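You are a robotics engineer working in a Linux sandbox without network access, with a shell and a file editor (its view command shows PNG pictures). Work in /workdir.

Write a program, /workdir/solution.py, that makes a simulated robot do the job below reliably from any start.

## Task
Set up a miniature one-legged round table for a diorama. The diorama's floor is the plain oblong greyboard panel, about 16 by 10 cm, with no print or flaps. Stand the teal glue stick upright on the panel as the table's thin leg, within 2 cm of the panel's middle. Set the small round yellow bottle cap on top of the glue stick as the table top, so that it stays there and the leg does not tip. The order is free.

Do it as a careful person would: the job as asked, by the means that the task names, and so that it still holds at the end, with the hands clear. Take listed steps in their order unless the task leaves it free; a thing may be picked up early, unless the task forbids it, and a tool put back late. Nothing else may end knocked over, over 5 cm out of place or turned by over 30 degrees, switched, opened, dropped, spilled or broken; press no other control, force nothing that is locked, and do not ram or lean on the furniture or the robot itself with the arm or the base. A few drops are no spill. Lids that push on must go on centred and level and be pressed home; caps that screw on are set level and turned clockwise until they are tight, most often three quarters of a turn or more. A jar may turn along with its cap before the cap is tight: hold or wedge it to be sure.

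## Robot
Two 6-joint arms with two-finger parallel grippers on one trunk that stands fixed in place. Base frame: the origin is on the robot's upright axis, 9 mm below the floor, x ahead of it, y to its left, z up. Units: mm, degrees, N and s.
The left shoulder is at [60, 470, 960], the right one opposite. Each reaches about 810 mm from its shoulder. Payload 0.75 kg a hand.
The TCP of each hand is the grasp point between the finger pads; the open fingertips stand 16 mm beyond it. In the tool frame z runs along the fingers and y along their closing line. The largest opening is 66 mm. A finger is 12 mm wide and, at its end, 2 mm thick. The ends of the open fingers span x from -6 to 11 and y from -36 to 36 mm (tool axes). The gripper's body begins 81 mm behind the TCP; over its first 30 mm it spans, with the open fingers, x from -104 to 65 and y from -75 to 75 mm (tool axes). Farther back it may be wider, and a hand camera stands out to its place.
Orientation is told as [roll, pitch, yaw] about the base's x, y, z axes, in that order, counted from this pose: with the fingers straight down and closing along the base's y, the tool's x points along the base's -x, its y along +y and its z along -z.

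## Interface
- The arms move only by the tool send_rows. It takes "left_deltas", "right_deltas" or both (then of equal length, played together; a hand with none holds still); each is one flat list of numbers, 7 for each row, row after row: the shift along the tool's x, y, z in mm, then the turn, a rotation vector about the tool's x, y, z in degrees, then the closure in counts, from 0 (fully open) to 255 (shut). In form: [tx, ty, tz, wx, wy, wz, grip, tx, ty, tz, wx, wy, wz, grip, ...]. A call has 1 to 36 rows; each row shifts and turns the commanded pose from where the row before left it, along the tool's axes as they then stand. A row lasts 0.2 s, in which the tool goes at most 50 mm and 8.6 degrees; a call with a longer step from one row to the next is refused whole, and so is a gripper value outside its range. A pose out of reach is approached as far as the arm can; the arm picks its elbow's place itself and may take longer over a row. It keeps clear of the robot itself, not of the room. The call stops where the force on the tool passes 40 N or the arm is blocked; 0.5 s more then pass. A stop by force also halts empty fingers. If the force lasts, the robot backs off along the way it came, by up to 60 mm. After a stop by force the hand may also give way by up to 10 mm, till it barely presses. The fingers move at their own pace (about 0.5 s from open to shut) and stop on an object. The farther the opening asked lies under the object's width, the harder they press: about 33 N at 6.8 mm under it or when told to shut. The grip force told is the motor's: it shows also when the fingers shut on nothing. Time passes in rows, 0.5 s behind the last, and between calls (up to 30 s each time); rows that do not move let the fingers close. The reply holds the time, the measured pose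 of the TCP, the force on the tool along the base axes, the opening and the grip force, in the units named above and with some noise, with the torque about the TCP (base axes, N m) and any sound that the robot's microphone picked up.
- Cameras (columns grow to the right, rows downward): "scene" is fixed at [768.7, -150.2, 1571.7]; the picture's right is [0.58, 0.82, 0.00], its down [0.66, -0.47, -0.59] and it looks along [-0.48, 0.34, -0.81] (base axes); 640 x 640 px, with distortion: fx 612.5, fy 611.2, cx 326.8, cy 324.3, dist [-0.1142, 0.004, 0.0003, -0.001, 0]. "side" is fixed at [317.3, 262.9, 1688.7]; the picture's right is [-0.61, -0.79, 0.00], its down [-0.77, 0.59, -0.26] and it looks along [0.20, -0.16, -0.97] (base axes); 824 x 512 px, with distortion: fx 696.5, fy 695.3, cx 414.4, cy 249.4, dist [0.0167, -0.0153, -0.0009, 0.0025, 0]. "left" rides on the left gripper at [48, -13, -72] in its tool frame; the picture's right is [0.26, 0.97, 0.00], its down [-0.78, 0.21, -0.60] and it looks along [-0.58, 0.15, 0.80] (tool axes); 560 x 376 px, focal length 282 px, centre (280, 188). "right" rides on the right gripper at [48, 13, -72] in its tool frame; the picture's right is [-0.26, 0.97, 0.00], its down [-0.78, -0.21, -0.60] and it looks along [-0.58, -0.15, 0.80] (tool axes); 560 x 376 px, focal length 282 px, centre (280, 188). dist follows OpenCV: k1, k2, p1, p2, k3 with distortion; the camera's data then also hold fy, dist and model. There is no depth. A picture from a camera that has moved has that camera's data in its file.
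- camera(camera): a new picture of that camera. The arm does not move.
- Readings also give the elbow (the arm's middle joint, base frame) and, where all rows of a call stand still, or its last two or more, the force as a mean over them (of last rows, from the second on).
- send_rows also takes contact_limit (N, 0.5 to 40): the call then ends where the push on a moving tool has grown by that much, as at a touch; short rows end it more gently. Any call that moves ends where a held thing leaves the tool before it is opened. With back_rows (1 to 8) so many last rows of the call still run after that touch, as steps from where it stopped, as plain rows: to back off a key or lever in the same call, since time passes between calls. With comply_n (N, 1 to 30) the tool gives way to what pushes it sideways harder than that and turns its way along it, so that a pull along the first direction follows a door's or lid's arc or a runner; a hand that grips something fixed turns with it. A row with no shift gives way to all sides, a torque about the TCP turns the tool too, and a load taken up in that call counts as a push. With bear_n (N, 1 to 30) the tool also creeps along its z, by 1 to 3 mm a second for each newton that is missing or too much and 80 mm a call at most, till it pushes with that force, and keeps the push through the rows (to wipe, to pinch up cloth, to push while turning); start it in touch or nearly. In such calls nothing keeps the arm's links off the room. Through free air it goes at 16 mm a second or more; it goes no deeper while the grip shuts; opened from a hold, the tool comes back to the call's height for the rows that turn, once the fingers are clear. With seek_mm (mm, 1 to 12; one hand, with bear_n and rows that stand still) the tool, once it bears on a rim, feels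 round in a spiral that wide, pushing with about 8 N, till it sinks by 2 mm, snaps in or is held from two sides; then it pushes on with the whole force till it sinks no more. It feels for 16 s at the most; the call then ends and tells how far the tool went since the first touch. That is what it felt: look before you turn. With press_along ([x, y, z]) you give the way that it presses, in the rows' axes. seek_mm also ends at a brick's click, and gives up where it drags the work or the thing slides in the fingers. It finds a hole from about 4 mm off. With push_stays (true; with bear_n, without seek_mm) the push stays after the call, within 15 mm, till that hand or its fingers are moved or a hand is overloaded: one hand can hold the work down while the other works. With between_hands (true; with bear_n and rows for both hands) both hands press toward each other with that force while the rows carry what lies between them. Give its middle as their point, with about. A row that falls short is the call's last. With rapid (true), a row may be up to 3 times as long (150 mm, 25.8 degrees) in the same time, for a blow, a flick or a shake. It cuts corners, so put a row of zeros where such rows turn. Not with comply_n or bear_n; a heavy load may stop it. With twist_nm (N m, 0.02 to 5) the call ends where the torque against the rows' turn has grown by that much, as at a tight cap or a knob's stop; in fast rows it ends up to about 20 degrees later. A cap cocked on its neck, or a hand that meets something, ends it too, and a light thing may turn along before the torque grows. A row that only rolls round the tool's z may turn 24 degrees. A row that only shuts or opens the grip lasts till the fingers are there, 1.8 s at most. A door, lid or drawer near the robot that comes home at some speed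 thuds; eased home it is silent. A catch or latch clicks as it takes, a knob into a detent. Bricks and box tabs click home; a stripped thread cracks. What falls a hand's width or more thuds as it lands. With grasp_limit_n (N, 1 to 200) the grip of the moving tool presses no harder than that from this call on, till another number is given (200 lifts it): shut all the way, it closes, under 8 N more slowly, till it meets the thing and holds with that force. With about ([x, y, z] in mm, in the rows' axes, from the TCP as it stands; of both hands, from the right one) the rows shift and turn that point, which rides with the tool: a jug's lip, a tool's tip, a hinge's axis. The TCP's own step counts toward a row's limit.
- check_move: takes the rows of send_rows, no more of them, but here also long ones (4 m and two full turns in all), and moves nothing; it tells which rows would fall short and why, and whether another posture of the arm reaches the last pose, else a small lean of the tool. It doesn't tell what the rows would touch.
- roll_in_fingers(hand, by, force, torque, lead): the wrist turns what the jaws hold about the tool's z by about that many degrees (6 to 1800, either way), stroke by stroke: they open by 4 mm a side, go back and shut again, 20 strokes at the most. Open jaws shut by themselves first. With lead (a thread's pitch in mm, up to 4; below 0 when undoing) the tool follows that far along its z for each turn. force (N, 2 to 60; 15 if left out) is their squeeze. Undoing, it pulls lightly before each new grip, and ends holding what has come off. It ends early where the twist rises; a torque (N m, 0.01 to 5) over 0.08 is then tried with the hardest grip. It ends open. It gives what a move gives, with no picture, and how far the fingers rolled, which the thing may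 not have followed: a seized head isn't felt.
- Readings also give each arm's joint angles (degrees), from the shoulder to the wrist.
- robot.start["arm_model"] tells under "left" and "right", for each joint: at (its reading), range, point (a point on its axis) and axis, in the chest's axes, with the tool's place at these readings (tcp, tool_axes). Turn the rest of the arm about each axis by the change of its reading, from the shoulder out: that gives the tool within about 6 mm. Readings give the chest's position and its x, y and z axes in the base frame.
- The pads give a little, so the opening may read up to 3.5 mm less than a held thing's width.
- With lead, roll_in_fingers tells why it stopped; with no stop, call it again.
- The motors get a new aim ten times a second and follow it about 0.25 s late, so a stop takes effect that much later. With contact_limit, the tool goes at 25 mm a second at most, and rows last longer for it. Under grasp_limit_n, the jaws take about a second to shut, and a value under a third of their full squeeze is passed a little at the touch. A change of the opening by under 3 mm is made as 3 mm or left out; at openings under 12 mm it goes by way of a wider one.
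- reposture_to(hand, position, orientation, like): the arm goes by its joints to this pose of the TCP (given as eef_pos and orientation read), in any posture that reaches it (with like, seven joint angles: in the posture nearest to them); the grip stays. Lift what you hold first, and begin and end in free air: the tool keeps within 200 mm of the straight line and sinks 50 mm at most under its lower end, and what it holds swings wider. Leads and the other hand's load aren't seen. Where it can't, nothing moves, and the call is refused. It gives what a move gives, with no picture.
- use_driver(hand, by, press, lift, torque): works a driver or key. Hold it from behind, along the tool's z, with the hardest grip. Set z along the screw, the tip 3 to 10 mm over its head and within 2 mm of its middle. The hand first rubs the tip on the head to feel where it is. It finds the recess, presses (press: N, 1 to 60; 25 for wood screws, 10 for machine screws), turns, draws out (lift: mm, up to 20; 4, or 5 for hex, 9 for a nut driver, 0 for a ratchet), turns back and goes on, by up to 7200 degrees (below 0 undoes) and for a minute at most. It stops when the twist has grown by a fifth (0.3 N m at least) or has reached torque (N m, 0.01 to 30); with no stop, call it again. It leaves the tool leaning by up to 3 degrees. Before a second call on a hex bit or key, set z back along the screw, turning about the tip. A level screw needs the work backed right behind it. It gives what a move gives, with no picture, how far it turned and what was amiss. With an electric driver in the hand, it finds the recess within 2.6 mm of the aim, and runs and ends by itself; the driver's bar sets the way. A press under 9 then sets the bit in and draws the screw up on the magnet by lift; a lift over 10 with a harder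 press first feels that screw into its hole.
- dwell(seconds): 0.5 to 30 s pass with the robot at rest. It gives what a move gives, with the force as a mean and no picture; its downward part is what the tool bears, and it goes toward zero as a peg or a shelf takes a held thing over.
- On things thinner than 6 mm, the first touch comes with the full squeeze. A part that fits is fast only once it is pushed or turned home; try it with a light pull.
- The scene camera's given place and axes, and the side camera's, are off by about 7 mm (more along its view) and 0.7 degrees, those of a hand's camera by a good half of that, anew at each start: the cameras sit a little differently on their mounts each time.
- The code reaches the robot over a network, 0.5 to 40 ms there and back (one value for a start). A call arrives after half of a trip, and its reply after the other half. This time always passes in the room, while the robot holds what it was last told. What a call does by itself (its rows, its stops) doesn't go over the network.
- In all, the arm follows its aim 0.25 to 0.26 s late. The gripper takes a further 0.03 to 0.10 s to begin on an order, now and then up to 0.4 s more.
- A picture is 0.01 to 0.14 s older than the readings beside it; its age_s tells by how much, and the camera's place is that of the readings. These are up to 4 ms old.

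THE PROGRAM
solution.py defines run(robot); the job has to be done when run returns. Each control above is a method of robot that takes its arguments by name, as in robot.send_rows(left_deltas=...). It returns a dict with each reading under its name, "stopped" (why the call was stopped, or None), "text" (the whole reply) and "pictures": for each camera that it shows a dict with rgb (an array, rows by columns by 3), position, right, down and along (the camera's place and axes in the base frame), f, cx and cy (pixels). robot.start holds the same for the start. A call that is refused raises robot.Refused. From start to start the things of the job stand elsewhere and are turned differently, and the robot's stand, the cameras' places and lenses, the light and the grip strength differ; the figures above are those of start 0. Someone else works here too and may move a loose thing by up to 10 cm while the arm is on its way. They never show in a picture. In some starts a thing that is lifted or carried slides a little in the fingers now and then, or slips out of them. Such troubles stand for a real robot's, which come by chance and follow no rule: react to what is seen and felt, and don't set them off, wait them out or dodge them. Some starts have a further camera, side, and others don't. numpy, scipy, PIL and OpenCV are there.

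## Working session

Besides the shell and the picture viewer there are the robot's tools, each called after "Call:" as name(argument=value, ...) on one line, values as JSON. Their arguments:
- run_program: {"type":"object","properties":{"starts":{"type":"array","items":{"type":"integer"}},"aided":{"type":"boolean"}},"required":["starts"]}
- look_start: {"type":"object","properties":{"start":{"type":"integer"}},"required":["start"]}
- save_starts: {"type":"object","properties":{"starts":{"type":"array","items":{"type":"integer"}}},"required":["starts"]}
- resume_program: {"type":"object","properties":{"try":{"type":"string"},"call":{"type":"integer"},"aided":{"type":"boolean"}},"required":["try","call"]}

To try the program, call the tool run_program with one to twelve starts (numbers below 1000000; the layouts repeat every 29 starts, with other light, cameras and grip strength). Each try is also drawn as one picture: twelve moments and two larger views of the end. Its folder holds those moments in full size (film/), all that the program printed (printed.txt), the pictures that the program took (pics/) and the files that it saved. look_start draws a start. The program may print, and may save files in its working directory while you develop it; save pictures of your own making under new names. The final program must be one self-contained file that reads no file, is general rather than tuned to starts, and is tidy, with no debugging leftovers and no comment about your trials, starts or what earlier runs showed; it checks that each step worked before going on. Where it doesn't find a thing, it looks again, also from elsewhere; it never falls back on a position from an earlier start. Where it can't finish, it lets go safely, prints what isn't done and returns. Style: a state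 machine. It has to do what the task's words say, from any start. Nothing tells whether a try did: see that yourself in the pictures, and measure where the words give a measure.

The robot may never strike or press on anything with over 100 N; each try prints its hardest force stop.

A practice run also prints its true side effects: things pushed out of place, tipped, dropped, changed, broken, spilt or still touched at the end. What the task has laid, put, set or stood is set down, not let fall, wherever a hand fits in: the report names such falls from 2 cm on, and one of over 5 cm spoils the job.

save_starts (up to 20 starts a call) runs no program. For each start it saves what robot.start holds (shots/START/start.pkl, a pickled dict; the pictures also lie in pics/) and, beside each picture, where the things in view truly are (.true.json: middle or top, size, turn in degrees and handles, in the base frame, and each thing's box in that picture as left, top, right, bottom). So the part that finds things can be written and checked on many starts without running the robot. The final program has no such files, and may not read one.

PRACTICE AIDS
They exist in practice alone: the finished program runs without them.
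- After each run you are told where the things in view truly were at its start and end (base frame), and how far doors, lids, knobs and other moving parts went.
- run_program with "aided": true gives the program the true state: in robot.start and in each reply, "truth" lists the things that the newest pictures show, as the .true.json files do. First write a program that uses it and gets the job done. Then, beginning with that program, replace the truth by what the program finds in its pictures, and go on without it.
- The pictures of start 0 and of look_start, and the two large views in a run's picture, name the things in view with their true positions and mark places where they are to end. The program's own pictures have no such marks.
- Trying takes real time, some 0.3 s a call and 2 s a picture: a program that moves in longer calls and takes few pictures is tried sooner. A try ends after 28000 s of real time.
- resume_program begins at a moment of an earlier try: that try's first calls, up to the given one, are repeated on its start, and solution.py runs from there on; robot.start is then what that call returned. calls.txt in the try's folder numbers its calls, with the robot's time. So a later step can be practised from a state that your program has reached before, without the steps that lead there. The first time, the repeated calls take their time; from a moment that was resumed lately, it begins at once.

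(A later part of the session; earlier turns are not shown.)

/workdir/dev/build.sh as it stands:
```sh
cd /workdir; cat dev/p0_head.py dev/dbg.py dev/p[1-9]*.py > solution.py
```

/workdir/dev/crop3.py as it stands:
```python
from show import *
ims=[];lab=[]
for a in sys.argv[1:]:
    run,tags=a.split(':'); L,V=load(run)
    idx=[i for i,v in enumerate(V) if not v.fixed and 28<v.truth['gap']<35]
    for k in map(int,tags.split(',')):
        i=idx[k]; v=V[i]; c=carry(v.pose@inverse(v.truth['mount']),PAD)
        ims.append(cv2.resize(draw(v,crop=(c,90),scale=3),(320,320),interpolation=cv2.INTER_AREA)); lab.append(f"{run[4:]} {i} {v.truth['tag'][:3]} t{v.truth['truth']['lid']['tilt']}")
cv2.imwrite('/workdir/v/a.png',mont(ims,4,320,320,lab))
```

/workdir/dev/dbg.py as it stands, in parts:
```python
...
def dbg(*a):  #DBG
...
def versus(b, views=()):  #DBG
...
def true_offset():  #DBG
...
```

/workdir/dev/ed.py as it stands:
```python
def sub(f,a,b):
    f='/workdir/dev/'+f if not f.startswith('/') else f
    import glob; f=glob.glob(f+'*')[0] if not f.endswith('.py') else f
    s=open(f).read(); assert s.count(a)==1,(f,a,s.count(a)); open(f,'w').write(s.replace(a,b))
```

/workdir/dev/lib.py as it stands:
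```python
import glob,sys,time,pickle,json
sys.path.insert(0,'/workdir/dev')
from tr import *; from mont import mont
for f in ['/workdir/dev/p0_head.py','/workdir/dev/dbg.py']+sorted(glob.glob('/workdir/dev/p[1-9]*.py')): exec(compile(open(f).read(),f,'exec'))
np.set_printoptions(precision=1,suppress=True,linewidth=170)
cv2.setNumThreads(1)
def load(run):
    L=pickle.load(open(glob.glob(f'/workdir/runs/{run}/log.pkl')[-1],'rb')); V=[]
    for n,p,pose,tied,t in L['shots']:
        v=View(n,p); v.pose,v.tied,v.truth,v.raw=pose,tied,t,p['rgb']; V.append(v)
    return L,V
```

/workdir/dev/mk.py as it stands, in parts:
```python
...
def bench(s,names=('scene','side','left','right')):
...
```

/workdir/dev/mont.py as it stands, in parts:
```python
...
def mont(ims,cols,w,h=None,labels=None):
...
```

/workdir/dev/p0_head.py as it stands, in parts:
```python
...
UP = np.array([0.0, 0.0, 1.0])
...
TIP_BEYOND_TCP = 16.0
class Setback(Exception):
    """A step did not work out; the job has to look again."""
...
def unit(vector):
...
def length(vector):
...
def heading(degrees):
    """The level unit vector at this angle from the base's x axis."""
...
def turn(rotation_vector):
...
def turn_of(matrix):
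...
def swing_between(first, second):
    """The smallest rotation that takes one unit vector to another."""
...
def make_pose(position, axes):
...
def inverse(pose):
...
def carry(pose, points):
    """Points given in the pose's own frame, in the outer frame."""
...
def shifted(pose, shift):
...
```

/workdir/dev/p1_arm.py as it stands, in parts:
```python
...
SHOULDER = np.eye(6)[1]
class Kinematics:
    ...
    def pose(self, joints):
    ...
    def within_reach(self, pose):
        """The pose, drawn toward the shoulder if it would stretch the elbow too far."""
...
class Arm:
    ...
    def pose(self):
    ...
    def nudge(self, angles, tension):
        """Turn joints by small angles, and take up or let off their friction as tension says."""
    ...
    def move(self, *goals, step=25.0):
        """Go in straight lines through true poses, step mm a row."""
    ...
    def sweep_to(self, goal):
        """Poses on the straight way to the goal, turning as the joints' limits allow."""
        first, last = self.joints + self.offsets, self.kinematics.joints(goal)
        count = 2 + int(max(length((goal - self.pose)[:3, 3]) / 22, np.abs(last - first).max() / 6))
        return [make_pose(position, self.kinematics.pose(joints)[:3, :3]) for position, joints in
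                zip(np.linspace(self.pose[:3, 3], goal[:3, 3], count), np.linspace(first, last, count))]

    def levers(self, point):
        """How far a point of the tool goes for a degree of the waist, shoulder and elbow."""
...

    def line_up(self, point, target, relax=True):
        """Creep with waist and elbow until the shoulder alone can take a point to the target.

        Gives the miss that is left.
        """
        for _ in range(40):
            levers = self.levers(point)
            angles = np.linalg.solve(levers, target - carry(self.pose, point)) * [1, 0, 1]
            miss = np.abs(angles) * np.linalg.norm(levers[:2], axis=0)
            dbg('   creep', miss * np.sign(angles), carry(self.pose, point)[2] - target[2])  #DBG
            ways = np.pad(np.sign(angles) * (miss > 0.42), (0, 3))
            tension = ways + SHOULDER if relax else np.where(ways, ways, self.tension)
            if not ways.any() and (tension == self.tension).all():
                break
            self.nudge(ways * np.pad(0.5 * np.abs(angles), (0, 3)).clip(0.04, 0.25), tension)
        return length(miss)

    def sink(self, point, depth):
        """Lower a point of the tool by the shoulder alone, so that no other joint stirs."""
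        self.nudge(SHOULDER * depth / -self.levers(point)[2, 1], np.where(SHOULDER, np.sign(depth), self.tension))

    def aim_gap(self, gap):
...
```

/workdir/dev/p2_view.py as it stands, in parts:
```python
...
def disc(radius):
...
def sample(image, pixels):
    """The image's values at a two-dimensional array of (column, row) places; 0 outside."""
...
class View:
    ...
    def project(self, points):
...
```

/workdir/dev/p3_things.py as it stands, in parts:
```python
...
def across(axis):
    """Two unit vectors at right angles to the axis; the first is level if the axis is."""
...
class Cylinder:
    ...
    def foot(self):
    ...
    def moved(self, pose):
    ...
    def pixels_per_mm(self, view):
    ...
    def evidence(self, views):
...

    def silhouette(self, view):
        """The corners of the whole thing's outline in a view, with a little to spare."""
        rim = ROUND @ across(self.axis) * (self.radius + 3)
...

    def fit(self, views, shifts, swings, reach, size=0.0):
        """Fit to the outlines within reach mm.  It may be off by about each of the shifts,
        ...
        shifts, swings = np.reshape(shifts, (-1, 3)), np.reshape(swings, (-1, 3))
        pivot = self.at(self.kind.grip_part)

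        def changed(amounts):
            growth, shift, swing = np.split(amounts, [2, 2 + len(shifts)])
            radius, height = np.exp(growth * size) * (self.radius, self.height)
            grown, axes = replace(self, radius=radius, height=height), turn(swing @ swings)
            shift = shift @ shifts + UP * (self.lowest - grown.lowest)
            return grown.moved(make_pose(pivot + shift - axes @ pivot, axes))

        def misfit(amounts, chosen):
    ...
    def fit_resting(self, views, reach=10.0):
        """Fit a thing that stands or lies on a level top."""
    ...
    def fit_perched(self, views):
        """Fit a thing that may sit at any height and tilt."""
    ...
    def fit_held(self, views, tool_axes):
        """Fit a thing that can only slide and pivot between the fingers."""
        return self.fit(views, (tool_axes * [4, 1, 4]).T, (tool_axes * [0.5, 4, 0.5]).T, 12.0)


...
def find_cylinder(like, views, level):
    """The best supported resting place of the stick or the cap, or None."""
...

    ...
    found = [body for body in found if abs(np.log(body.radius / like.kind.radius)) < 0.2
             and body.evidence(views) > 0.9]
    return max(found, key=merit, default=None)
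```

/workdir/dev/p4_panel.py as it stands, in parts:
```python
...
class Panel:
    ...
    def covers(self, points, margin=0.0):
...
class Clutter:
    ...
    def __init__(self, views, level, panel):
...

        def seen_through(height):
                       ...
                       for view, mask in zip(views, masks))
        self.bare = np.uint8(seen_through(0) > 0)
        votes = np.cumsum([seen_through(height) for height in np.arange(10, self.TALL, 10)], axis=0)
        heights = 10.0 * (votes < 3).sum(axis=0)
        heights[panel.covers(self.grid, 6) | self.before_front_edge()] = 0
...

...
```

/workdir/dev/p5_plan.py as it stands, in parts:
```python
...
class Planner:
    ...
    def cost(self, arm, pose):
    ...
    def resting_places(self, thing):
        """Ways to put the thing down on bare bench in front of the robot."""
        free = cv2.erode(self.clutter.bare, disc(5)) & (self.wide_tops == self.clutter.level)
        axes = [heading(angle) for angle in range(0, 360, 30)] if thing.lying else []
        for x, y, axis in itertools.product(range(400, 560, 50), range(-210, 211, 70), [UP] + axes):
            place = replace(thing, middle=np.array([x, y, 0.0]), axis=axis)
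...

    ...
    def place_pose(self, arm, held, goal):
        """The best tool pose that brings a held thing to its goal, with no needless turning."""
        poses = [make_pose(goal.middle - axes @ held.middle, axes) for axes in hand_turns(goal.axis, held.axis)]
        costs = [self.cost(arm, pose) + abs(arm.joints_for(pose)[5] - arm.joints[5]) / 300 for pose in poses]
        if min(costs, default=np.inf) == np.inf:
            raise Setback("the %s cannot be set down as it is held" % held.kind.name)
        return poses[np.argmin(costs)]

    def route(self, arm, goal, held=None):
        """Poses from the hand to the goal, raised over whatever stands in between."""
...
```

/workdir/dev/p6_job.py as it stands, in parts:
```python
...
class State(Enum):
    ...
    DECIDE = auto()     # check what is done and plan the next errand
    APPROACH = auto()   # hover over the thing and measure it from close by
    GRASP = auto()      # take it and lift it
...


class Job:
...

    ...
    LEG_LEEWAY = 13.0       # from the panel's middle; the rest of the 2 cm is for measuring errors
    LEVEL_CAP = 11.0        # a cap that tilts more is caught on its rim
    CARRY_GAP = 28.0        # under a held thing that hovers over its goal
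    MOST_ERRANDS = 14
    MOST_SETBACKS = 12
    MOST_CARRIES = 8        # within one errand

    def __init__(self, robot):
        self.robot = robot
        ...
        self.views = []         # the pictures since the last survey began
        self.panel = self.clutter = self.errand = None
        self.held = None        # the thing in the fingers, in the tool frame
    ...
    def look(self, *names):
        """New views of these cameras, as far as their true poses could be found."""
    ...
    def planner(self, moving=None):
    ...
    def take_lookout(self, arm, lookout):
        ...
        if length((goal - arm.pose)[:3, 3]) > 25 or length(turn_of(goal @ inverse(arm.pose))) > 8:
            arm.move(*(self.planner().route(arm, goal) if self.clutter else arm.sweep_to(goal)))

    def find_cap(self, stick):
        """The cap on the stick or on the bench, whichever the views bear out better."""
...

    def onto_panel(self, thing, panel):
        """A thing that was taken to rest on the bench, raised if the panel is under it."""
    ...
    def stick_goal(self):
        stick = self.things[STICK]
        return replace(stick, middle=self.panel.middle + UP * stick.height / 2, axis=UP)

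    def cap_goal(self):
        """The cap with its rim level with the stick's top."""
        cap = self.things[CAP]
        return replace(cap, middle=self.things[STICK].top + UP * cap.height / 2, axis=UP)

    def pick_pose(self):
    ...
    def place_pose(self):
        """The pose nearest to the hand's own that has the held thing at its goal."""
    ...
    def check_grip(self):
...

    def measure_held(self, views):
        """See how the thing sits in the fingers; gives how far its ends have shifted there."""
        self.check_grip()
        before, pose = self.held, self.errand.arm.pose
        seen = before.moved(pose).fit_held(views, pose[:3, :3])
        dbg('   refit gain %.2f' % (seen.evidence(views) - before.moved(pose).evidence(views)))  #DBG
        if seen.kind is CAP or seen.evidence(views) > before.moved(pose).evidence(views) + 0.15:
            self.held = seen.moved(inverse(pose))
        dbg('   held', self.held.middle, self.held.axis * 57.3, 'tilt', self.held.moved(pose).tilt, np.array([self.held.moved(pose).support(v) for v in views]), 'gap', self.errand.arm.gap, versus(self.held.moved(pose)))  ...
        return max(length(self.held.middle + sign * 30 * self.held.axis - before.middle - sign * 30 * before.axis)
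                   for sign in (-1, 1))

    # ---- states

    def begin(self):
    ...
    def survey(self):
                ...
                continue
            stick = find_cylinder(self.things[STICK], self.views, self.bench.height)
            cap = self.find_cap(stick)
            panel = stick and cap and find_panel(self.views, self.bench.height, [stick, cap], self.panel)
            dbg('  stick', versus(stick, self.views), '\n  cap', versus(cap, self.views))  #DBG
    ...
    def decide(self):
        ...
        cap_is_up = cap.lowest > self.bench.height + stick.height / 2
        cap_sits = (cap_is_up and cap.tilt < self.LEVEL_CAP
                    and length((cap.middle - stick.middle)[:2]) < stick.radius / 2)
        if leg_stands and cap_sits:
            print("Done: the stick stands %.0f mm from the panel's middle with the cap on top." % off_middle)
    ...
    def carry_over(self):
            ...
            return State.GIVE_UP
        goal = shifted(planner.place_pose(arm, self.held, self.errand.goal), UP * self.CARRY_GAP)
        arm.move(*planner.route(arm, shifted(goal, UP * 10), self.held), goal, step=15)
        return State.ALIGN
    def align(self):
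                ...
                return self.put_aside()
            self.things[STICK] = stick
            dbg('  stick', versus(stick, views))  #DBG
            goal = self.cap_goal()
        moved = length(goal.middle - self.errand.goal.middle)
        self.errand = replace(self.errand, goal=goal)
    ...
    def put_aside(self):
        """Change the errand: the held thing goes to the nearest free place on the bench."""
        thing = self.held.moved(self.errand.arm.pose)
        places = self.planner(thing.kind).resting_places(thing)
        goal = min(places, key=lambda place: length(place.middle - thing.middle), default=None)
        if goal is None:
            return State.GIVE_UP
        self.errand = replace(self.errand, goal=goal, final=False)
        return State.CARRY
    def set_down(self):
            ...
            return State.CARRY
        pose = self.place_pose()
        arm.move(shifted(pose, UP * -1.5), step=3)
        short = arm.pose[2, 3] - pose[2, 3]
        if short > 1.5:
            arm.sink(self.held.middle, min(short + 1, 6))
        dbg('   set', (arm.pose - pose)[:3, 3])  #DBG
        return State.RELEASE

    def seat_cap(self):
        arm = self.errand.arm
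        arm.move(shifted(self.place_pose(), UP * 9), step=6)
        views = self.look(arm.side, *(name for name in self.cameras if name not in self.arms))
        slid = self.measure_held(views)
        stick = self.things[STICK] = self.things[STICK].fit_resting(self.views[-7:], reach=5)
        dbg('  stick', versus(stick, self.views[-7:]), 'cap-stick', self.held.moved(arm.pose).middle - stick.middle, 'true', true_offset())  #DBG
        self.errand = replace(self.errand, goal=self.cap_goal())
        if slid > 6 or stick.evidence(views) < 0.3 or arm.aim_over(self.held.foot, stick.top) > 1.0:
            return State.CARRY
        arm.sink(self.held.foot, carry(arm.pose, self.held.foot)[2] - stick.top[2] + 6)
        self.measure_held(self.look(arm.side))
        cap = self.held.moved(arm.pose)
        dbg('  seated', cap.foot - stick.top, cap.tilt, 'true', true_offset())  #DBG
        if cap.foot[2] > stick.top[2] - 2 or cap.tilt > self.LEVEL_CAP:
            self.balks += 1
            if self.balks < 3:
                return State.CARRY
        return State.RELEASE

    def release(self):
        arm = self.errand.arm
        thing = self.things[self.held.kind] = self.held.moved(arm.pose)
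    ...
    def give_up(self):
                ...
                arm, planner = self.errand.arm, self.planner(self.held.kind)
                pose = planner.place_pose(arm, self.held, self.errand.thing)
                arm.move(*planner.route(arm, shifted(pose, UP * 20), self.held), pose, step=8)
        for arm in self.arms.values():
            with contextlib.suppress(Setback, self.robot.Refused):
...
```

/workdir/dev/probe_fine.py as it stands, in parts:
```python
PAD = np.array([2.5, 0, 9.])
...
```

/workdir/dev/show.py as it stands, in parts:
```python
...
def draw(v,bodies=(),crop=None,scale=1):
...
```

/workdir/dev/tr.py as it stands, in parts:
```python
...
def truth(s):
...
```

View /workdir/v/a.png

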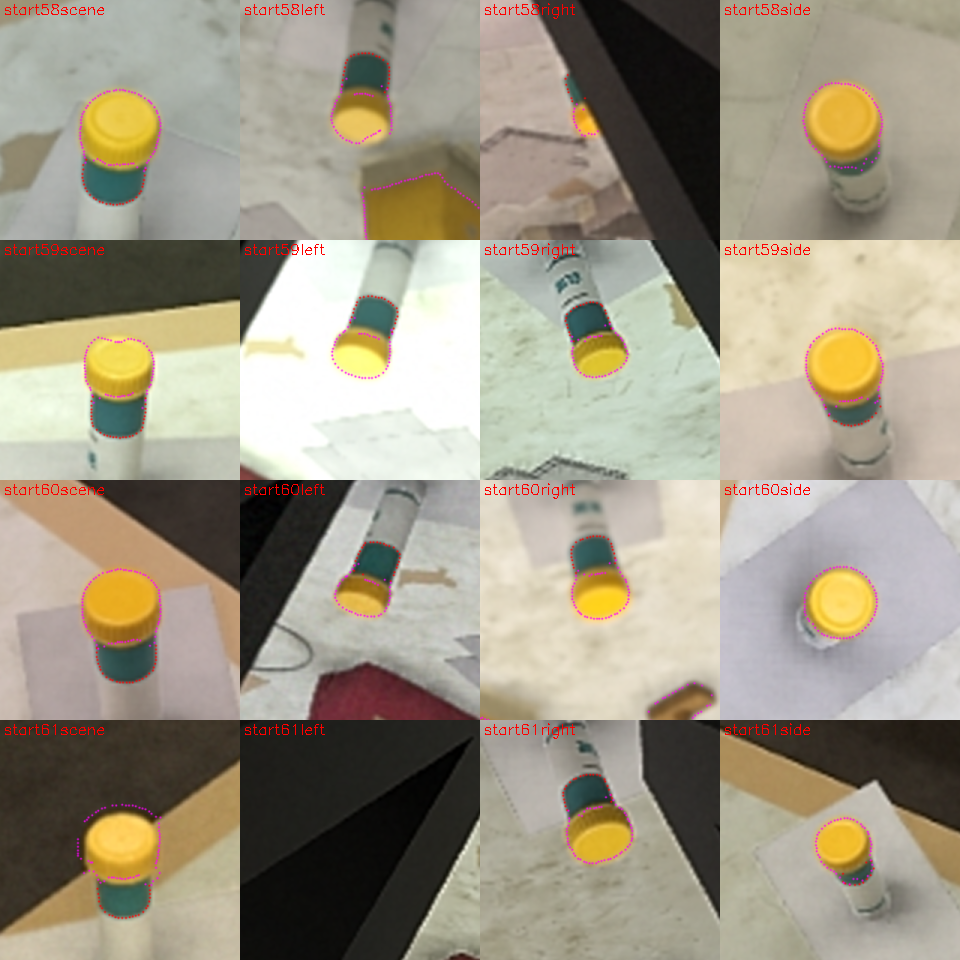

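```bash
cd /workdir/dev; export OMP_NUM_THREADS=1; python crop3.py 010_start58:0,2 010_start59:0,2 010_start60:0,2 010_start61:0,2 016_start58:1,2,4,5
```

```text
(no output)
```

View /workdir/v/a.png

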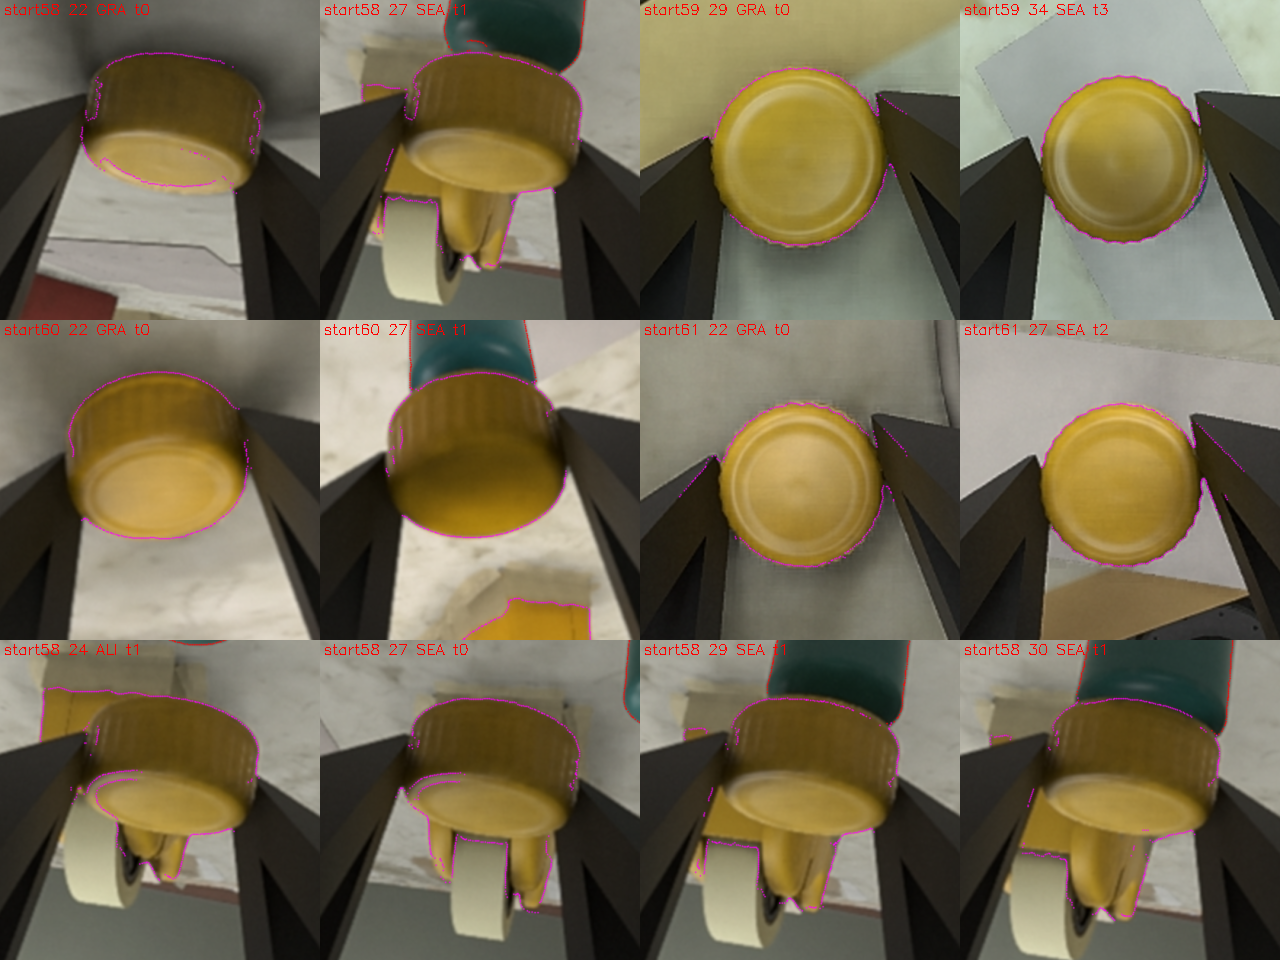

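```bash
cd /workdir/dev; export OMP_NUM_THREADS=1; cat > held2.py <<'E'
from show import *
ims=[];lab=[]
for run in sys.argv[1:]:
    L,V=load(run)
    idx=[i for i,v in enumerate(V) if not v.fixed and 28<v.truth['gap']<35]
    i0=idx[0]; k=max(i for i in range(i0) if V[i].truth['tag'] not in('SURVEY','APPROACH'))+1
    cap=find_cylinder(Cylinder(CAP,np.zeros(3),UP,CAP.radius,CAP.height),V[k:k+4],L['height']).fit_resting(V[k:i0],6)
    print(run,'size %.2f %.2f'%(2*cap.radius,cap.height))
    P=lambda v:v.pose@inverse(V[i0].truth['mount'])
    h=replace(cap,size_doubt=.004).fit([V[i0]],4*np.eye(3),[],10.).moved(inverse(P(V[i0])))
    R=P(V[i0])[:3,:3]; s=unit(R[:,1]*[1,1,0]); F=np.array([np.cross(s,UP),s,UP])@R
    for i in idx[:7]:
        p=P(V[i]); o=[]
        for reach in (12,2.5):
            b=h.moved(p).fit([V[i]],(p[:3,:3]*[4,1,4]).T,(p[:3,:3]*[.5,4,.5]).T,reach); r=b.moved(inverse(p))
            o.append(f"{F@(r.foot-h.foot)} {turn_of(swing_between(h.axis,r.axis))[1]:.1f} s{b.support(V[i]):.2f}")
        print('  ',i,' | '.join(o),'s0 %.2f'%h.moved(p).support(V[i]))
        if hasattr(b,'traced') and i in (idx[0],idx[2]):
            v=V[i]; v.outlines['yellow']=b.traced(v); ims.append(cv2.resize(draw(v,crop=(b.middle,75),scale=3),(300,300),interpolation=cv2.INTER_AREA)); lab.append(run+' %d'%i)
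if ims: cv2.imwrite('/workdir/v/a.png',mont(ims,4,300,300,lab))
E
python - <<'E'
from ed import sub
sub('p3','''def hull_distance(corners, pixels):
    """How far pixels lie outside the convex hull of the corners (below 0: inside)."""
    hull = corners[cv2.convexHull(np.float32(corners), returnPoints=False)[:, 0]]
    outward''','''def hull_of(corners):
    return corners[cv2.convexHull(np.float32(corners), returnPoints=False)[:, 0]]


def hull_distance(corners, pixels):
    """How far pixels lie outside the convex hull of the corners (below 0: inside)."""
    hull = hull_of(corners)
    outward''')
sub('p3','''    def outline_distance(self, view, pixels):
        """How far pixels lie outside the coloured parts as this view would show them."""
        ring, edge = ROUND @ across(self.axis), self.kind.rounding
''','''    def circles(self, view, low, high):
        """The pixels of the circles that bound a stretch of it, with the top's rounded edge."""
        ring, edge = ROUND @ across(self.axis), self.kind.rounding
        circles = [(low, 0), (high, 0)] if high < 1 else [(low, 0)] + [
            (1 - edge * (1 - np.sin(angle)) / self.height, edge * (1 - np.cos(angle)))
            for angle in np.radians([0, 30, 60, 90])]
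        return [view.project(self.at(part) + ring * (self.radius - less)) for part, less in circles]

    def outline_distance(self, view, pixels):
        """How far pixels lie outside the coloured parts as this view would show them."""
''')
sub('p3','''            circles = [(low, 0), (high, 0)] if high < 1 else [(low, 0)] + [
                (1 - edge * (1 - np.sin(a)) / self.height, edge * (1 - np.cos(a)))
                for a in np.radians([0, 30, 60, 90])]
            circles = [view.project(self.at(part) + ring * (self.radius - less)) for part, less in circles]
''','''            circles = self.circles(view, low, high)
''')
sub('p3','''    def support(self, view):''','''    def traced(self, view):
        """The strongest steps of colour along where the outline of a plain thing is expected."""
        hull = hull_of(np.concatenate(self.circles(view, 0, 1)))
        ends = np.roll(hull, -1, axis=0)
        way = np.r_[0, np.cumsum(np.linalg.norm(ends - hull, axis=1))]
        places = np.interp(np.arange(0, min(way[-1], 999)), way, np.arange(len(way)))
        sides = places.astype(int)
        points = hull[sides] + (places % 1)[:, None] * (ends - hull)[sides]
        outward = unit(ends - hull)[sides] @ [[0, -1], [1, 0]]
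        reach = 3 + 1.2 * self.pixels_per_mm(view)
        offsets = np.arange(-reach, reach, 0.5)
        lines = points[:, None] + offsets[:, None] * outward[:, None]
        profile = sample(view.soft, lines)
        steps = np.linalg.norm((profile[:, 2:] - profile[:, :-2]) @ [[0.3, 0.5], [0.3, 0.5], [0.6, -1]], axis=2)
        peak = np.maximum(steps - 0.75 * steps.max(axis=1, keepdims=True), 1e-9)
        found = peak @ offsets[1:-1] / peak.sum(axis=1)
        single = peak @ offsets[1:-1] ** 2 / peak.sum(axis=1) - found ** 2 < 1.0
        inside = sample(view.masks[self.kind.colour], lines - reach * outward[:, None]).any(axis=1)
        clear = view.fixed | sample(1 - view.masks["dark"], lines[:, -3:]).all(axis=1)
        return (points + outward * found[:, None])[single & inside & clear & (steps.max(axis=1) > 0.04)]

    def support(self, view):''')
sub('p3','''        for near in (reach, reach / 2, 1.0):
            body, chosen = changed(amounts), []
            for view in views:
                pixels, limit = view.outlines[self.kind.colour], 2 + near * body.pixels_per_mm(view)
''','''        for near in (reach, reach / 2, 1.0, 0.5):
            body, chosen = changed(amounts), []
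            for view in views:
                pixels, limit = view.outlines[self.kind.colour], 2 + near * body.pixels_per_mm(view)
                if self.kind is CAP and near < 3:
                    pixels = body.traced(view)
''')
E
python held2.py 010_start58 010_start59 010_start60 010_start61 016_start58 016_start59
```

```text
010_start58 size 30.67 12.74
   22 [ 0.7  0.2 -0.3] -0.8 s0.43 | [ 0.7  0.2 -0.3] -0.8 s0.43 s0 0.45
   24 [-0.9 -0.3  0.4] 0.4 s0.48 | [-0.9 -0.3  0.4] 0.4 s0.48 s0 0.48
   27 [-1.2 -0.3  1.9] -5.6 s0.35 | [ 0.5  0.2 -0.2] -1.3 s0.52 s0 0.52
   31 [ 0.2  0.1 -0.2] 0.5 s0.75 | [ 0.2  0.1 -0.2] 0.5 s0.75 s0 0.75
   34 [ 0.2  0.  -0.2] 0.3 s0.58 | [ 0.2  0.  -0.2] 0.3 s0.59 s0 0.46
   38 [ 1.   0.1 -1.3] 2.5 s0.60 | [-0.7 -0.1  0.9] -1.6 s0.39 s0 0.40
   41 [ 0.8  0.1 -0.5] -1.2 s0.48 | [-0.5 -0.2  1.2] -4.6 s0.31 s0 0.38
010_start59 size 30.37 12.23
   29 [ 0. -0.  0.] -0.2 s0.74 | [0.1 0.  0. ] -0.4 s0.74 s0 0.74
   32 [ 0.4  0.1 -5.7] -1.0 s0.82 | [ 0.4  0.1 -5.7] -1.0 s0.82 s0 0.44
   34 [ 0.4  0.1 -5.7] -0.9 s0.79 | [ 0.3  0.1 -5.7] -0.9 s0.79 s0 0.42
   39 [ 0.4  0.1 -5.7] -1.0 s0.82 | [ 0.3  0.1 -5.7] -1.0 s0.82 s0 0.44
   41 [ 0.3  0.1 -5.8] -1.0 s0.80 | [ 0.3  0.1 -5.8] -1.0 s0.80 s0 0.43
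   44 [ 0.3  0.1 -5.7] -0.9 s0.82 | [ 0.3  0.1 -5.7] -0.9 s0.82 s0 0.43
   47 [ 0.3  0.1 -5.7] -0.9 s0.79 | [ 0.3  0.1 -5.7] -0.9 s0.79 s0 0.42
010_start60 size 30.76 12.37
   22 [ 0.1 -0.  -0.1] -0.3 s0.77 | [ 0.1 -0.  -0.1] -0.3 s0.77 s0 0.77
   25 [ 0.2 -0.1 -0.3] -0.2 s0.73 | [ 0.2 -0.1 -0.3] -0.1 s0.73 s0 0.72
   27 [ 0.3 -0.1 -0.4] -1.2 s0.70 | [ 0.3 -0.1 -0.4] -1.2 s0.70 s0 0.70
   30 [ 0.5 -0.1 -0.4] -2.0 s0.69 | [ 0.4 -0.1 -0.4] -2.0 s0.69 s0 0.69
   33 [ 0.4 -0.1 -0.3] -1.6 s0.70 | [ 0.4 -0.1 -0.3] -1.6 s0.70 s0 0.70
   35 [ 0.5 -0.1 -0.4] -2.4 s0.69 | [ 0.4 -0.1 -0.4] -2.3 s0.69 s0 0.69
   38 [ 0.6 -0.1 -0.3] -3.1 s0.68 | [ 0.6 -0.1 -0.3] -3.1 s0.68 s0 0.68
010_start61 size 30.41 11.92
   22 [ 0.2  0.  -0.1] -1.2 s0.71 | [ 0.2  0.  -0.1] -1.2 s0.71 s0 0.71
   25 [ 0.1  0.1 -0.4] 0.8 s0.80 | [ 0.1  0.1 -0.4] 0.8 s0.80 s0 0.79
   27 [ 0.4  0.2 -0.5] -1.9 s0.79 | [-0.   0.1 -0.5] 1.3 s0.78 s0 0.78
   32 [ 0.4  0.2 -4.5] 0.5 s0.83 | [ 0.4  0.1 -4.6] 0.9 s0.83 s0 0.62
   34 [ 0.6  0.2 -4.5] -1.3 s0.83 | [ 0.4  0.1 -4.6] 0.9 s0.83 s0 0.60
   39 [ 0.   0.2 -6.6] 1.3 s0.85 | [ 0.   0.2 -6.6] 1.3 s0.85 s0 0.44
   41 [ 0.3  0.3 -6.6] -1.3 s0.84 | [ 0.   0.2 -6.6] 1.4 s0.83 s0 0.43
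016_start58 size 30.67 12.71
   22 [ 1.   0.2 -0.4] -1.2 s0.27 | [ 1.   0.2 -0.4] -1.2 s0.27 s0 0.28
   24 [-0.6 -0.2  0.3] -0.0 s0.49 | [-0.6 -0.2  0.3] 0.0 s0.50 s0 0.49
   27 [ 0.5  0.  -0.1] -0.9 s0.53 | [ 0.5  0.  -0.1] -0.9 s0.53 s0 0.51
   28 [ 0.4  0.1 -0.2] -0.4 s0.58 | [ 0.5  0.1 -0.2] -0.4 s0.58 s0 0.58
   29 [-0.3 -0.   1. ] -4.6 s0.42 | [ 0.7  0.2 -0.3] -2.0 s0.46 s0 0.44
   30 [-0.6 -0.1  0.9] -1.3 s0.45 | [0.1 0.1 0. ] 0.1 s0.47 s0 0.47
   31 [-10.7  -2.2  10.5] -2.1 s0.18 | [-1.   0.3 -1.7] 0.3 s0.10 s0 0.19
016_start59 size 30.32 12.35
   86 [0.1 0.  0. ] -0.6 s0.73 | [ 0.1 -0.   0. ] -0.6 s0.73 s0 0.73
   89 [-1.1  0.  -6. ] -0.3 s0.79 | [-1.1  0.  -6. ] -0.3 s0.79 s0 0.30
   91 [-1.1 -0.  -5.9] -0.3 s0.81 | [-1.1  0.  -5.9] -0.3 s0.81 s0 0.43
   92 [-1.1  0.  -6. ] 0.1 s0.80 | [-1.1  0.  -6. ] 0.1 s0.80 s0 0.21
   93 [-1.1  0.  -6. ] -0.3 s0.78 | [-1.1  0.  -6. ] -0.3 s0.78 s0 0.18
   94 [-0.   0.  -7.3] -1.9 s0.78 | [-0.   0.  -7.3] -1.9 s0.78 s0 0.28
   95 [-0.1  0.  -7.3] -1.9 s0.77 | [-0.1  0.  -7.3] -1.9 s0.77 s0 0.28
```

View /workdir/v/a.png

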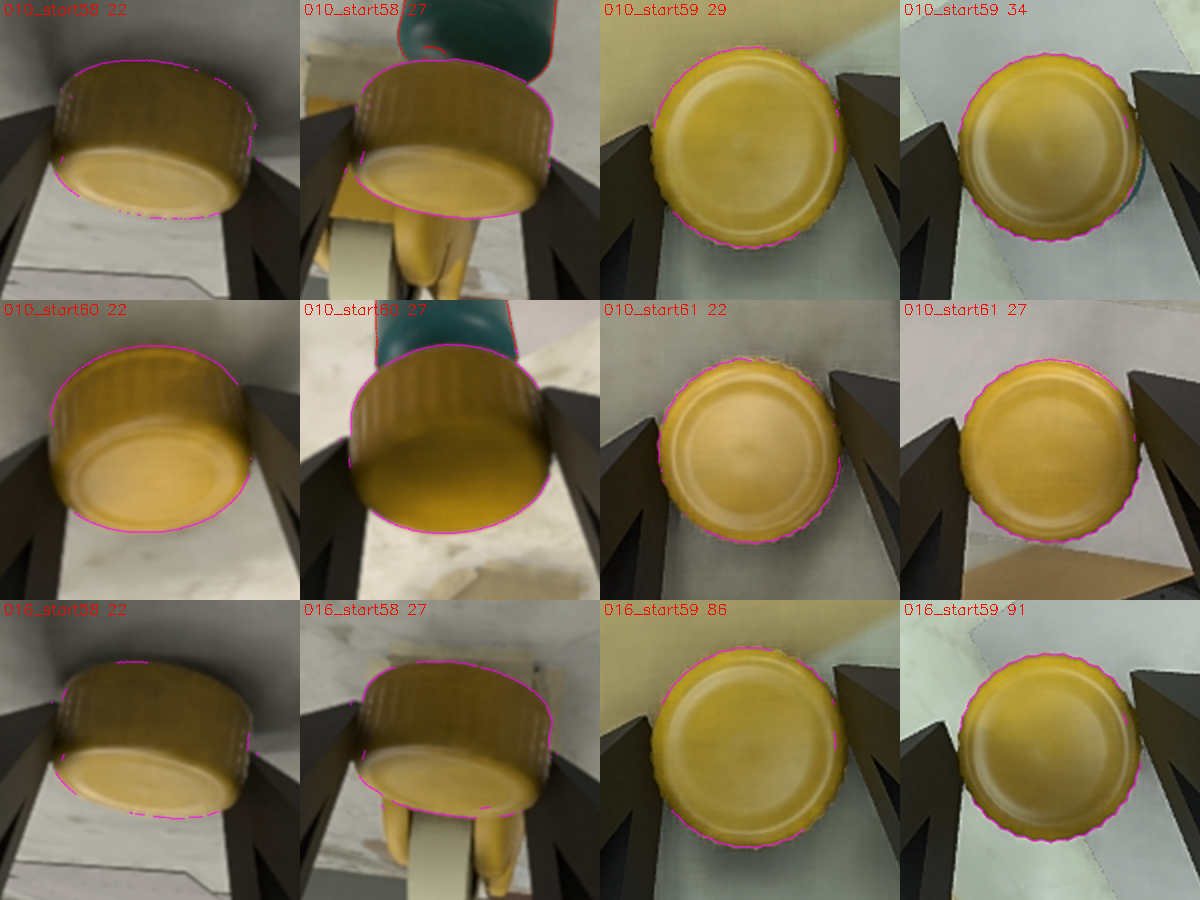

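```bash
cd /workdir/dev; export OMP_NUM_THREADS=1
python - <<'E'
from ed import sub
sub('p1','''    def line_up(self, point, target, relax=True):''','''    def line_up(self, point, target):''')
sub('p1','''        for _ in range(40):
            levers''','''        for _ in range(24):
            levers''')
sub('p1','''            tension = ways + SHOULDER if relax else np.where(ways, ways, self.tension)
            if not ways.any() and (tension == self.tension).all():
                break
            self.nudge(ways * np.pad(0.5 * np.abs(angles), (0, 3)).clip(0.04, 0.25), tension)
        return length(miss)

    def sink(self, point, depth):
        """Lower a point of the tool by the shoulder alone, so that no other joint stirs."""
        self.nudge(SHOULDER * depth / -self.levers(point)[2, 1], np.where(SHOULDER, np.sign(depth), self.tension))
''','''            if not ways.any() and (self.tension == SHOULDER).all():
                break
            self.nudge(ways * np.pad(0.5 * np.abs(angles), (0, 3)).clip(0.04, 0.25), ways + SHOULDER)
        return length(miss)

    def lower(self, point, height):
        """Sink a point of the tool by the shoulder alone, to this height or until it is held up."""
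        step, stalled = 1.5, -3.0       # the shoulder's friction takes up the first millimetres
        now = carry(self.pose, point)[2]
        while now > height + step / 2 and stalled < 4.0:
            self.nudge(SHOULDER * step / -self.levers(point)[2, 1], SHOULDER)
            before, now = now, carry(self.pose, point)[2]
            stalled = 0.0 if before - now > 0.7 * step else stalled + step - (before - now)
            dbg('   lower', now - height, stalled)  #DBG
''')
sub('p3','''    def circles(self, view''','''    def swung(self, rotation_vector):
        """Turned about the place where it is gripped."""
        pivot, axes = self.at(self.kind.grip_part), turn(rotation_vector)
        return self.moved(make_pose(pivot - axes @ pivot, axes))

    def circles(self, view''')
sub('p3','''        pivot = self.at(self.kind.grip_part)

''','''
''')
sub('p3','''            grown, axes = replace(self, radius=radius, height=height), turn(swing @ swings)
            shift = shift @ shifts + UP * (self.lowest - grown.lowest)
            return grown.moved(make_pose(pivot + shift - axes @ pivot, axes))
''','''            grown = replace(self, radius=radius, height=height)
            shift = shift @ shifts + UP * (self.lowest - grown.lowest)
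            return replace(grown, middle=self.middle + shift).swung(swing @ swings)
''')
sub('p3','''        return self.fit(views, (tool_axes * [4, 1, 4]).T, (tool_axes * [0.5, 4, 0.5]).T, 12.0)
''','''        shifts, swings = (tool_axes * [4, 1, 4]).T, (tool_axes * [0.5, 4, 0.5]).T
        unmoved = self.fit(views, shifts, swings / 3, 2.5) if self.kind is CAP else self
        slid = max((self.swung(tool_axes[:, 1] * angle).fit(views, shifts, swings, 12.0)
                    for angle in (0, -15, 15)), key=lambda body: body.evidence(views))
        dbg('   refit gain %.2f' % (slid.evidence(views) - unmoved.evidence(views)))  #DBG
        return slid if slid.evidence(views) > unmoved.evidence(views) + 0.13 else unmoved
''')
sub('p3','''    def silhouette(self, view):''','''    def borne_out(self, views):
        """Whether the views agree on it; a cap has to show clearly in two of them."""
        supports = sorted([0, 0] + [self.support(view) for view in views])
        return sum(supports) > 0.9 and (self.kind is STICK or supports[-2] > 0.35)

    def silhouette(self, view):''')
sub('p3','''             and body.evidence(views) > 0.9]''','''             and body.borne_out(views)]''')
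sub('p4','''        self.bare = np.uint8(seen_through(0) > 0)
''','''        self.bare = np.uint8(seen_through(0) > 0)
        self.vacant = cv2.erode(self.bare, disc(5)) & ~panel.covers(self.grid, 22)
''')
sub('p5','''        free = cv2.erode(self.clutter.bare, disc(5)) & (''','''        free = self.clutter.vacant & (''')
sub('p5','''range(400, 560, 50), range(-210, 211, 70)''','''range(380, 560, 50), range(-240, 241, 60)''')
s=open('p6_job.py').read()
a=s.index('    def find_cap'); b=s.index('    def onto_panel')
s=s[:a]+'''    def cap_on(self, stick):
        """The cap if it is seen on this stick's top, else None."""
        if not stick or stick.lying:
            return None
        cap = replace(self.things[CAP], middle=stick.top, axis=UP).fit_perched(self.views)
        return cap if cap.borne_out(self.views) and length(cap.middle - stick.top) < 15 else None

    def find_things(self):
        """The stick and the cap; None for one that is not found."""
        stick = self.things[STICK]
        cap = self.panel and self.cap_on(stick)
        if cap:     # then little of the stick's teal end is left to see
            return stick.stood_at(stick.foot).fit_resting(self.views), cap
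        stick = find_cylinder(stick, self.views, self.bench.height)
        return stick, self.cap_on(stick) or find_cylinder(self.things[CAP], self.views, self.bench.height)

'''+s[b:]
a=s.index('    def measure_held'); b=s.index('    # ---- states')
s=s[:a]+'''    def measure_held(self, views):
        """See how the thing sits in the fingers; gives how far its ends have shifted there."""
        self.check_grip()
        before, pose = self.held, self.errand.arm.pose
        self.held = before.moved(pose).fit_held(views, pose[:3, :3]).moved(inverse(pose))
        dbg('   held', self.held.middle, self.held.axis * 57.3, 'tilt', self.held.moved(pose).tilt, np.array([self.held.moved(pose).support(v) for v in views]), 'gap', self.errand.arm.gap, versus(self.held.moved(pose)))  #DBG
        return length(self.held.middle - before.middle) + 30 * length(self.held.axis - before.axis)

    def purchase(self):
        """How far the fingertips reach down past the held thing's top."""
        corners = np.array([[PAD[0] + side, 0, TIP_BEYOND_TCP] for side in (-6, 6)])
        return ((self.held.top - corners) @ self.held.axis).max()

'''+s[b:]
a=s.index('        pose = self.place_pose()\n        arm.move(shifted(pose, UP * -1.5)'); b=s.index('    def release')
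s=s[:a]+'''        pose = self.place_pose()
        arm.move(shifted(pose, UP * 2.5), step=3)
        arm.lower(self.held.middle, self.errand.goal.middle[2] - 2.5)
        dbg('   set', (arm.pose - pose)[:3, 3])  #DBG
        return State.RELEASE

    def seat_cap(self):
        arm, pose = self.errand.arm, self.place_pose()
        arm.move(shifted(pose, UP * 18), shifted(pose, UP * 10), step=5)
        views = self.look(*self.cameras)
        slid = self.measure_held(views)
        stick = self.things[STICK] = self.things[STICK].fit_resting(self.sidelong + views, reach=5)
        dbg('  stick', versus(stick, self.sidelong + views), 'cap-stick', self.held.moved(arm.pose).middle - stick.middle, 'true', true_offset())  #DBG
        self.errand = replace(self.errand, goal=self.cap_goal())
        if slid > 6 or stick.evidence(views) < 0.2:
            return State.CARRY
        aim = stick.top + heading(137.5 * self.balks) * 0.4 * np.sqrt(self.balks)
        for height in (3.5, -6.0):
            arm.line_up(self.held.foot, aim)
            arm.lower(self.held.foot, aim[2] + height)
        dbg('  tap', carry(arm.pose, self.held.foot) - stick.top, 'purchase', self.purchase(), 'q', arm.joints.round())  #DBG
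        self.measure_held(self.look(arm.side))
        cap = self.held.moved(arm.pose)
        dbg('  seated', cap.foot - stick.top, cap.tilt, 'true', true_offset())  #DBG
        if cap.foot[2] + cap.radius * length(cap.axis[:2]) < stick.top[2] - 2:
            return State.RELEASE
        self.balks += 1
        return State.SEAT_CAP if self.balks < self.MOST_BALKS and self.purchase() > 3 else State.RELEASE

'''+s[b:]
open('p6_job.py','w').write(s)
sub('p6','''            stick = find_cylinder(self.things[STICK], self.views, self.bench.height)
            cap = self.find_cap(stick)
''','''            stick, cap = self.find_things()
''')
sub('p6','''        stick = self.things[STICK]
        return replace(stick, middle=self.panel.middle + UP * stick.height / 2, axis=UP)
''','''        return self.things[STICK].stood_at(self.panel.middle)
''')
sub('p6','''        cap = self.things[CAP]
        return replace(cap, middle=self.things[STICK].top + UP * cap.height / 2, axis=UP)
''','''        return self.things[CAP].stood_at(self.things[STICK].top)
''')
sub('p3','''    def swung(self''','''    def stood_at(self, foot):
        return replace(self, middle=foot + UP * self.height / 2, axis=UP)

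    def swung(self''')
sub('p6','''    LEVEL_CAP = 11.0        # a cap that tilts more is caught on its rim
''','''    LEVEL_CAP = 12.0        # a cap that tilts more is caught on its rim
''')
sub('p6','''    MOST_CARRIES = 8        # within one errand
''','''    MOST_CARRIES = 8        # within one errand
    MOST_BALKS = 7          # of the cap's rim on the stick, within one errand
''')
sub('p6','''        self.panel = self.clutter''','''        self.sidelong = []      # the holding hand's view of the stick past the cap
        self.panel = self.clutter''')
sub('p6','''        cap_sits = (cap_is_up and cap.tilt < self.LEVEL_CAP
                    and length((cap.middle - stick.middle)[:2]) < stick.radius / 2)
''','''        cap_sits = (cap_is_up and length((cap.middle - stick.middle)[:2]) < stick.radius / 2
                    and (cap.tilt < self.LEVEL_CAP or cap.middle[2] < stick.top[2] - 2.5))
        dbg('  verdict', off_middle, cap.middle - stick.top, cap.tilt)  #DBG
''')
sub('p6','''        goal = shifted(planner.place_pose(arm, self.held, self.errand.goal), UP * self.CARRY_GAP)
''','''        goal = planner.place_pose(arm, self.held, self.errand.goal)
        if goal is None:
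            return self.put_aside()
        goal = shifted(goal, UP * self.CARRY_GAP)
        if self.errand.final and self.held.kind is CAP:     # stop short, or the cap hides the stick
            goal = shifted(goal, 38 * goal[:3, 1] * np.sign((arm.pose - goal)[:3, 3] @ goal[:3, 1]))
''')
sub('p6','''            self.things[STICK] = stick
            dbg('  stick', versus(stick, views))  #DBG
''','''            self.things[STICK] = stick
            self.sidelong = [view for view in views if view.name == self.errand.arm.side]
            dbg('  stick', versus(stick, views))  #DBG
''')
sub('p6','''        thing = self.held.moved(self.errand.arm.pose)
        places = self.planner(thing.kind).resting_places(thing)
        goal = min(places, key=lambda place: length(place.middle - thing.middle), default=None)
        if goal is None:
            return State.GIVE_UP
''','''        goal = self.planner(self.held.kind).parking_place(self.errand.arm, self.held)
        if goal is None:
            return State.GIVE_UP
''')
sub('p6','''                pose = planner.place_pose(arm, self.held, self.errand.thing)
                arm.move(*planner.route(arm, shifted(pose, UP * 20), self.held), pose, step=8)
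''','''                pose = planner.place_pose(arm, self.held, planner.parking_place(arm, self.held) or self.errand.thing)
                pose = self.pick_pose() if pose is None else pose
                arm.move(*planner.route(arm, shifted(pose, UP * 20), self.held), pose, step=8)
''')
sub('p5','''        """The best tool pose that brings a held thing to its goal, with no needless turning."""''','''        """The best tool pose that brings a held thing to its goal, or None."""''')
sub('p5','''        if min(costs, default=np.inf) == np.inf:
            raise Setback("the %s cannot be set down as it is held" % held.kind.name)
        return poses[np.argmin(costs)]
''','''        return poses[np.argmin(costs)] if min(costs, default=np.inf) < np.inf else None

    def parking_place(self, arm, held):
        """The handiest place on the bench for a held thing, or None."""
        thing = held.moved(arm.pose)
        poses = [(place, self.place_pose(arm, held, place)) for place in self.resting_places(thing)]
        options = [(self.cost(arm, pose) + length(place.middle - thing.middle) / 100, place)
                   for place, pose in poses if pose is not None]
        return min(options, key=lambda option: option[0], default=(np.inf, None))[1]
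''')
sub('p6','''arm.move(*(self.planner().route(arm, goal) if self.clutter else arm.sweep_to(goal)))''','''arm.move(*(self.planner().route(arm, goal) if self.clutter else arm.sweep_to(goal)))''')
sub('p1','''        return [make_pose(position, self.kinematics.pose(joints)[:3, :3]) for position, joints in
                zip(np.linspace(self.pose[:3, 3], goal[:3, 3], count), np.linspace(first, last, count))]
''','''        way = zip(np.linspace(self.pose[:3, 3], goal[:3, 3], count), np.linspace(first, last, count))
        return [self.kinematics.within_reach(make_pose(position, self.kinematics.pose(joints)[:3, :3]))
                for position, joints in way]
''')
E
sh build.sh; python fin.py 010_start58 010_start59 010_start60 010_start61; cat det.py | head -30
```

```text
010_start58 [27.0, 26.0, 95.0] [3.4 3.6 0.2 0. ] [ 0.4 -0.6 -3.6] 1.7 [8.2 5.3 0.8 7.3] [ 0.4 -0.6 -3.5] [8.1 5.3 0.8 7.4]
010_start59 [26.0, 25.0, 94.0] [2.9 4.  4.2 2.1] [-0.7 -0.5 -4.4] 2.6 [6.3 5.7 7.6 7.1] [-0.7 -0.5 -4.4] [6.7 5.7 6.9 7.1]
010_start60 [26.0, 25.0, 95.0] [ 2.3 -1.1  3.5  0. ] [ 0.1 -0.2 -3.9] 2.6 [7.7 5.4 6.8 8.6] [ 0.  -0.2 -4. ] [7.6 5.2 6.8 8.6]
010_start61 [24.0, 24.0, 92.0] [-0.1  0.   1.7  1.8] [-0.3  0.5 -4.8] 2.5 [3.  0.  8.1 6.8] [-0.3  0.4 -4.7] [2.8 0.  8.1 6.8]
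from mk import *
for s in map(int,sys.argv[1:]):
    B=bench(s); T=truth(s); t=time.time(); o=''
    for K,n in ((CAP,'lid'),(STICK,'glue stick')):
        b=find_cylinder(Cylinder(K,UP,UP,K.radius,K.height),B.views,B.height)
        if b is None: o+=' | NONE'; continue
        o+=f" | {b.middle-T[n]['centre']} d{2*b.radius-T[n]['size'][1]:.1f} h{b.height-T[n]['size'][2]:.1f} {np.array([b.support(v) for v in B.views])}"
        if b.lying!=(T[n]['tilt']>45): o+=' WRONG'
        elif b.lying: o+=' yaw %.0f'%((bearing(b.axis)-T[n]['yaw'])%360)
    print(s,o,'%.1fs'%(time.time()-t))
```

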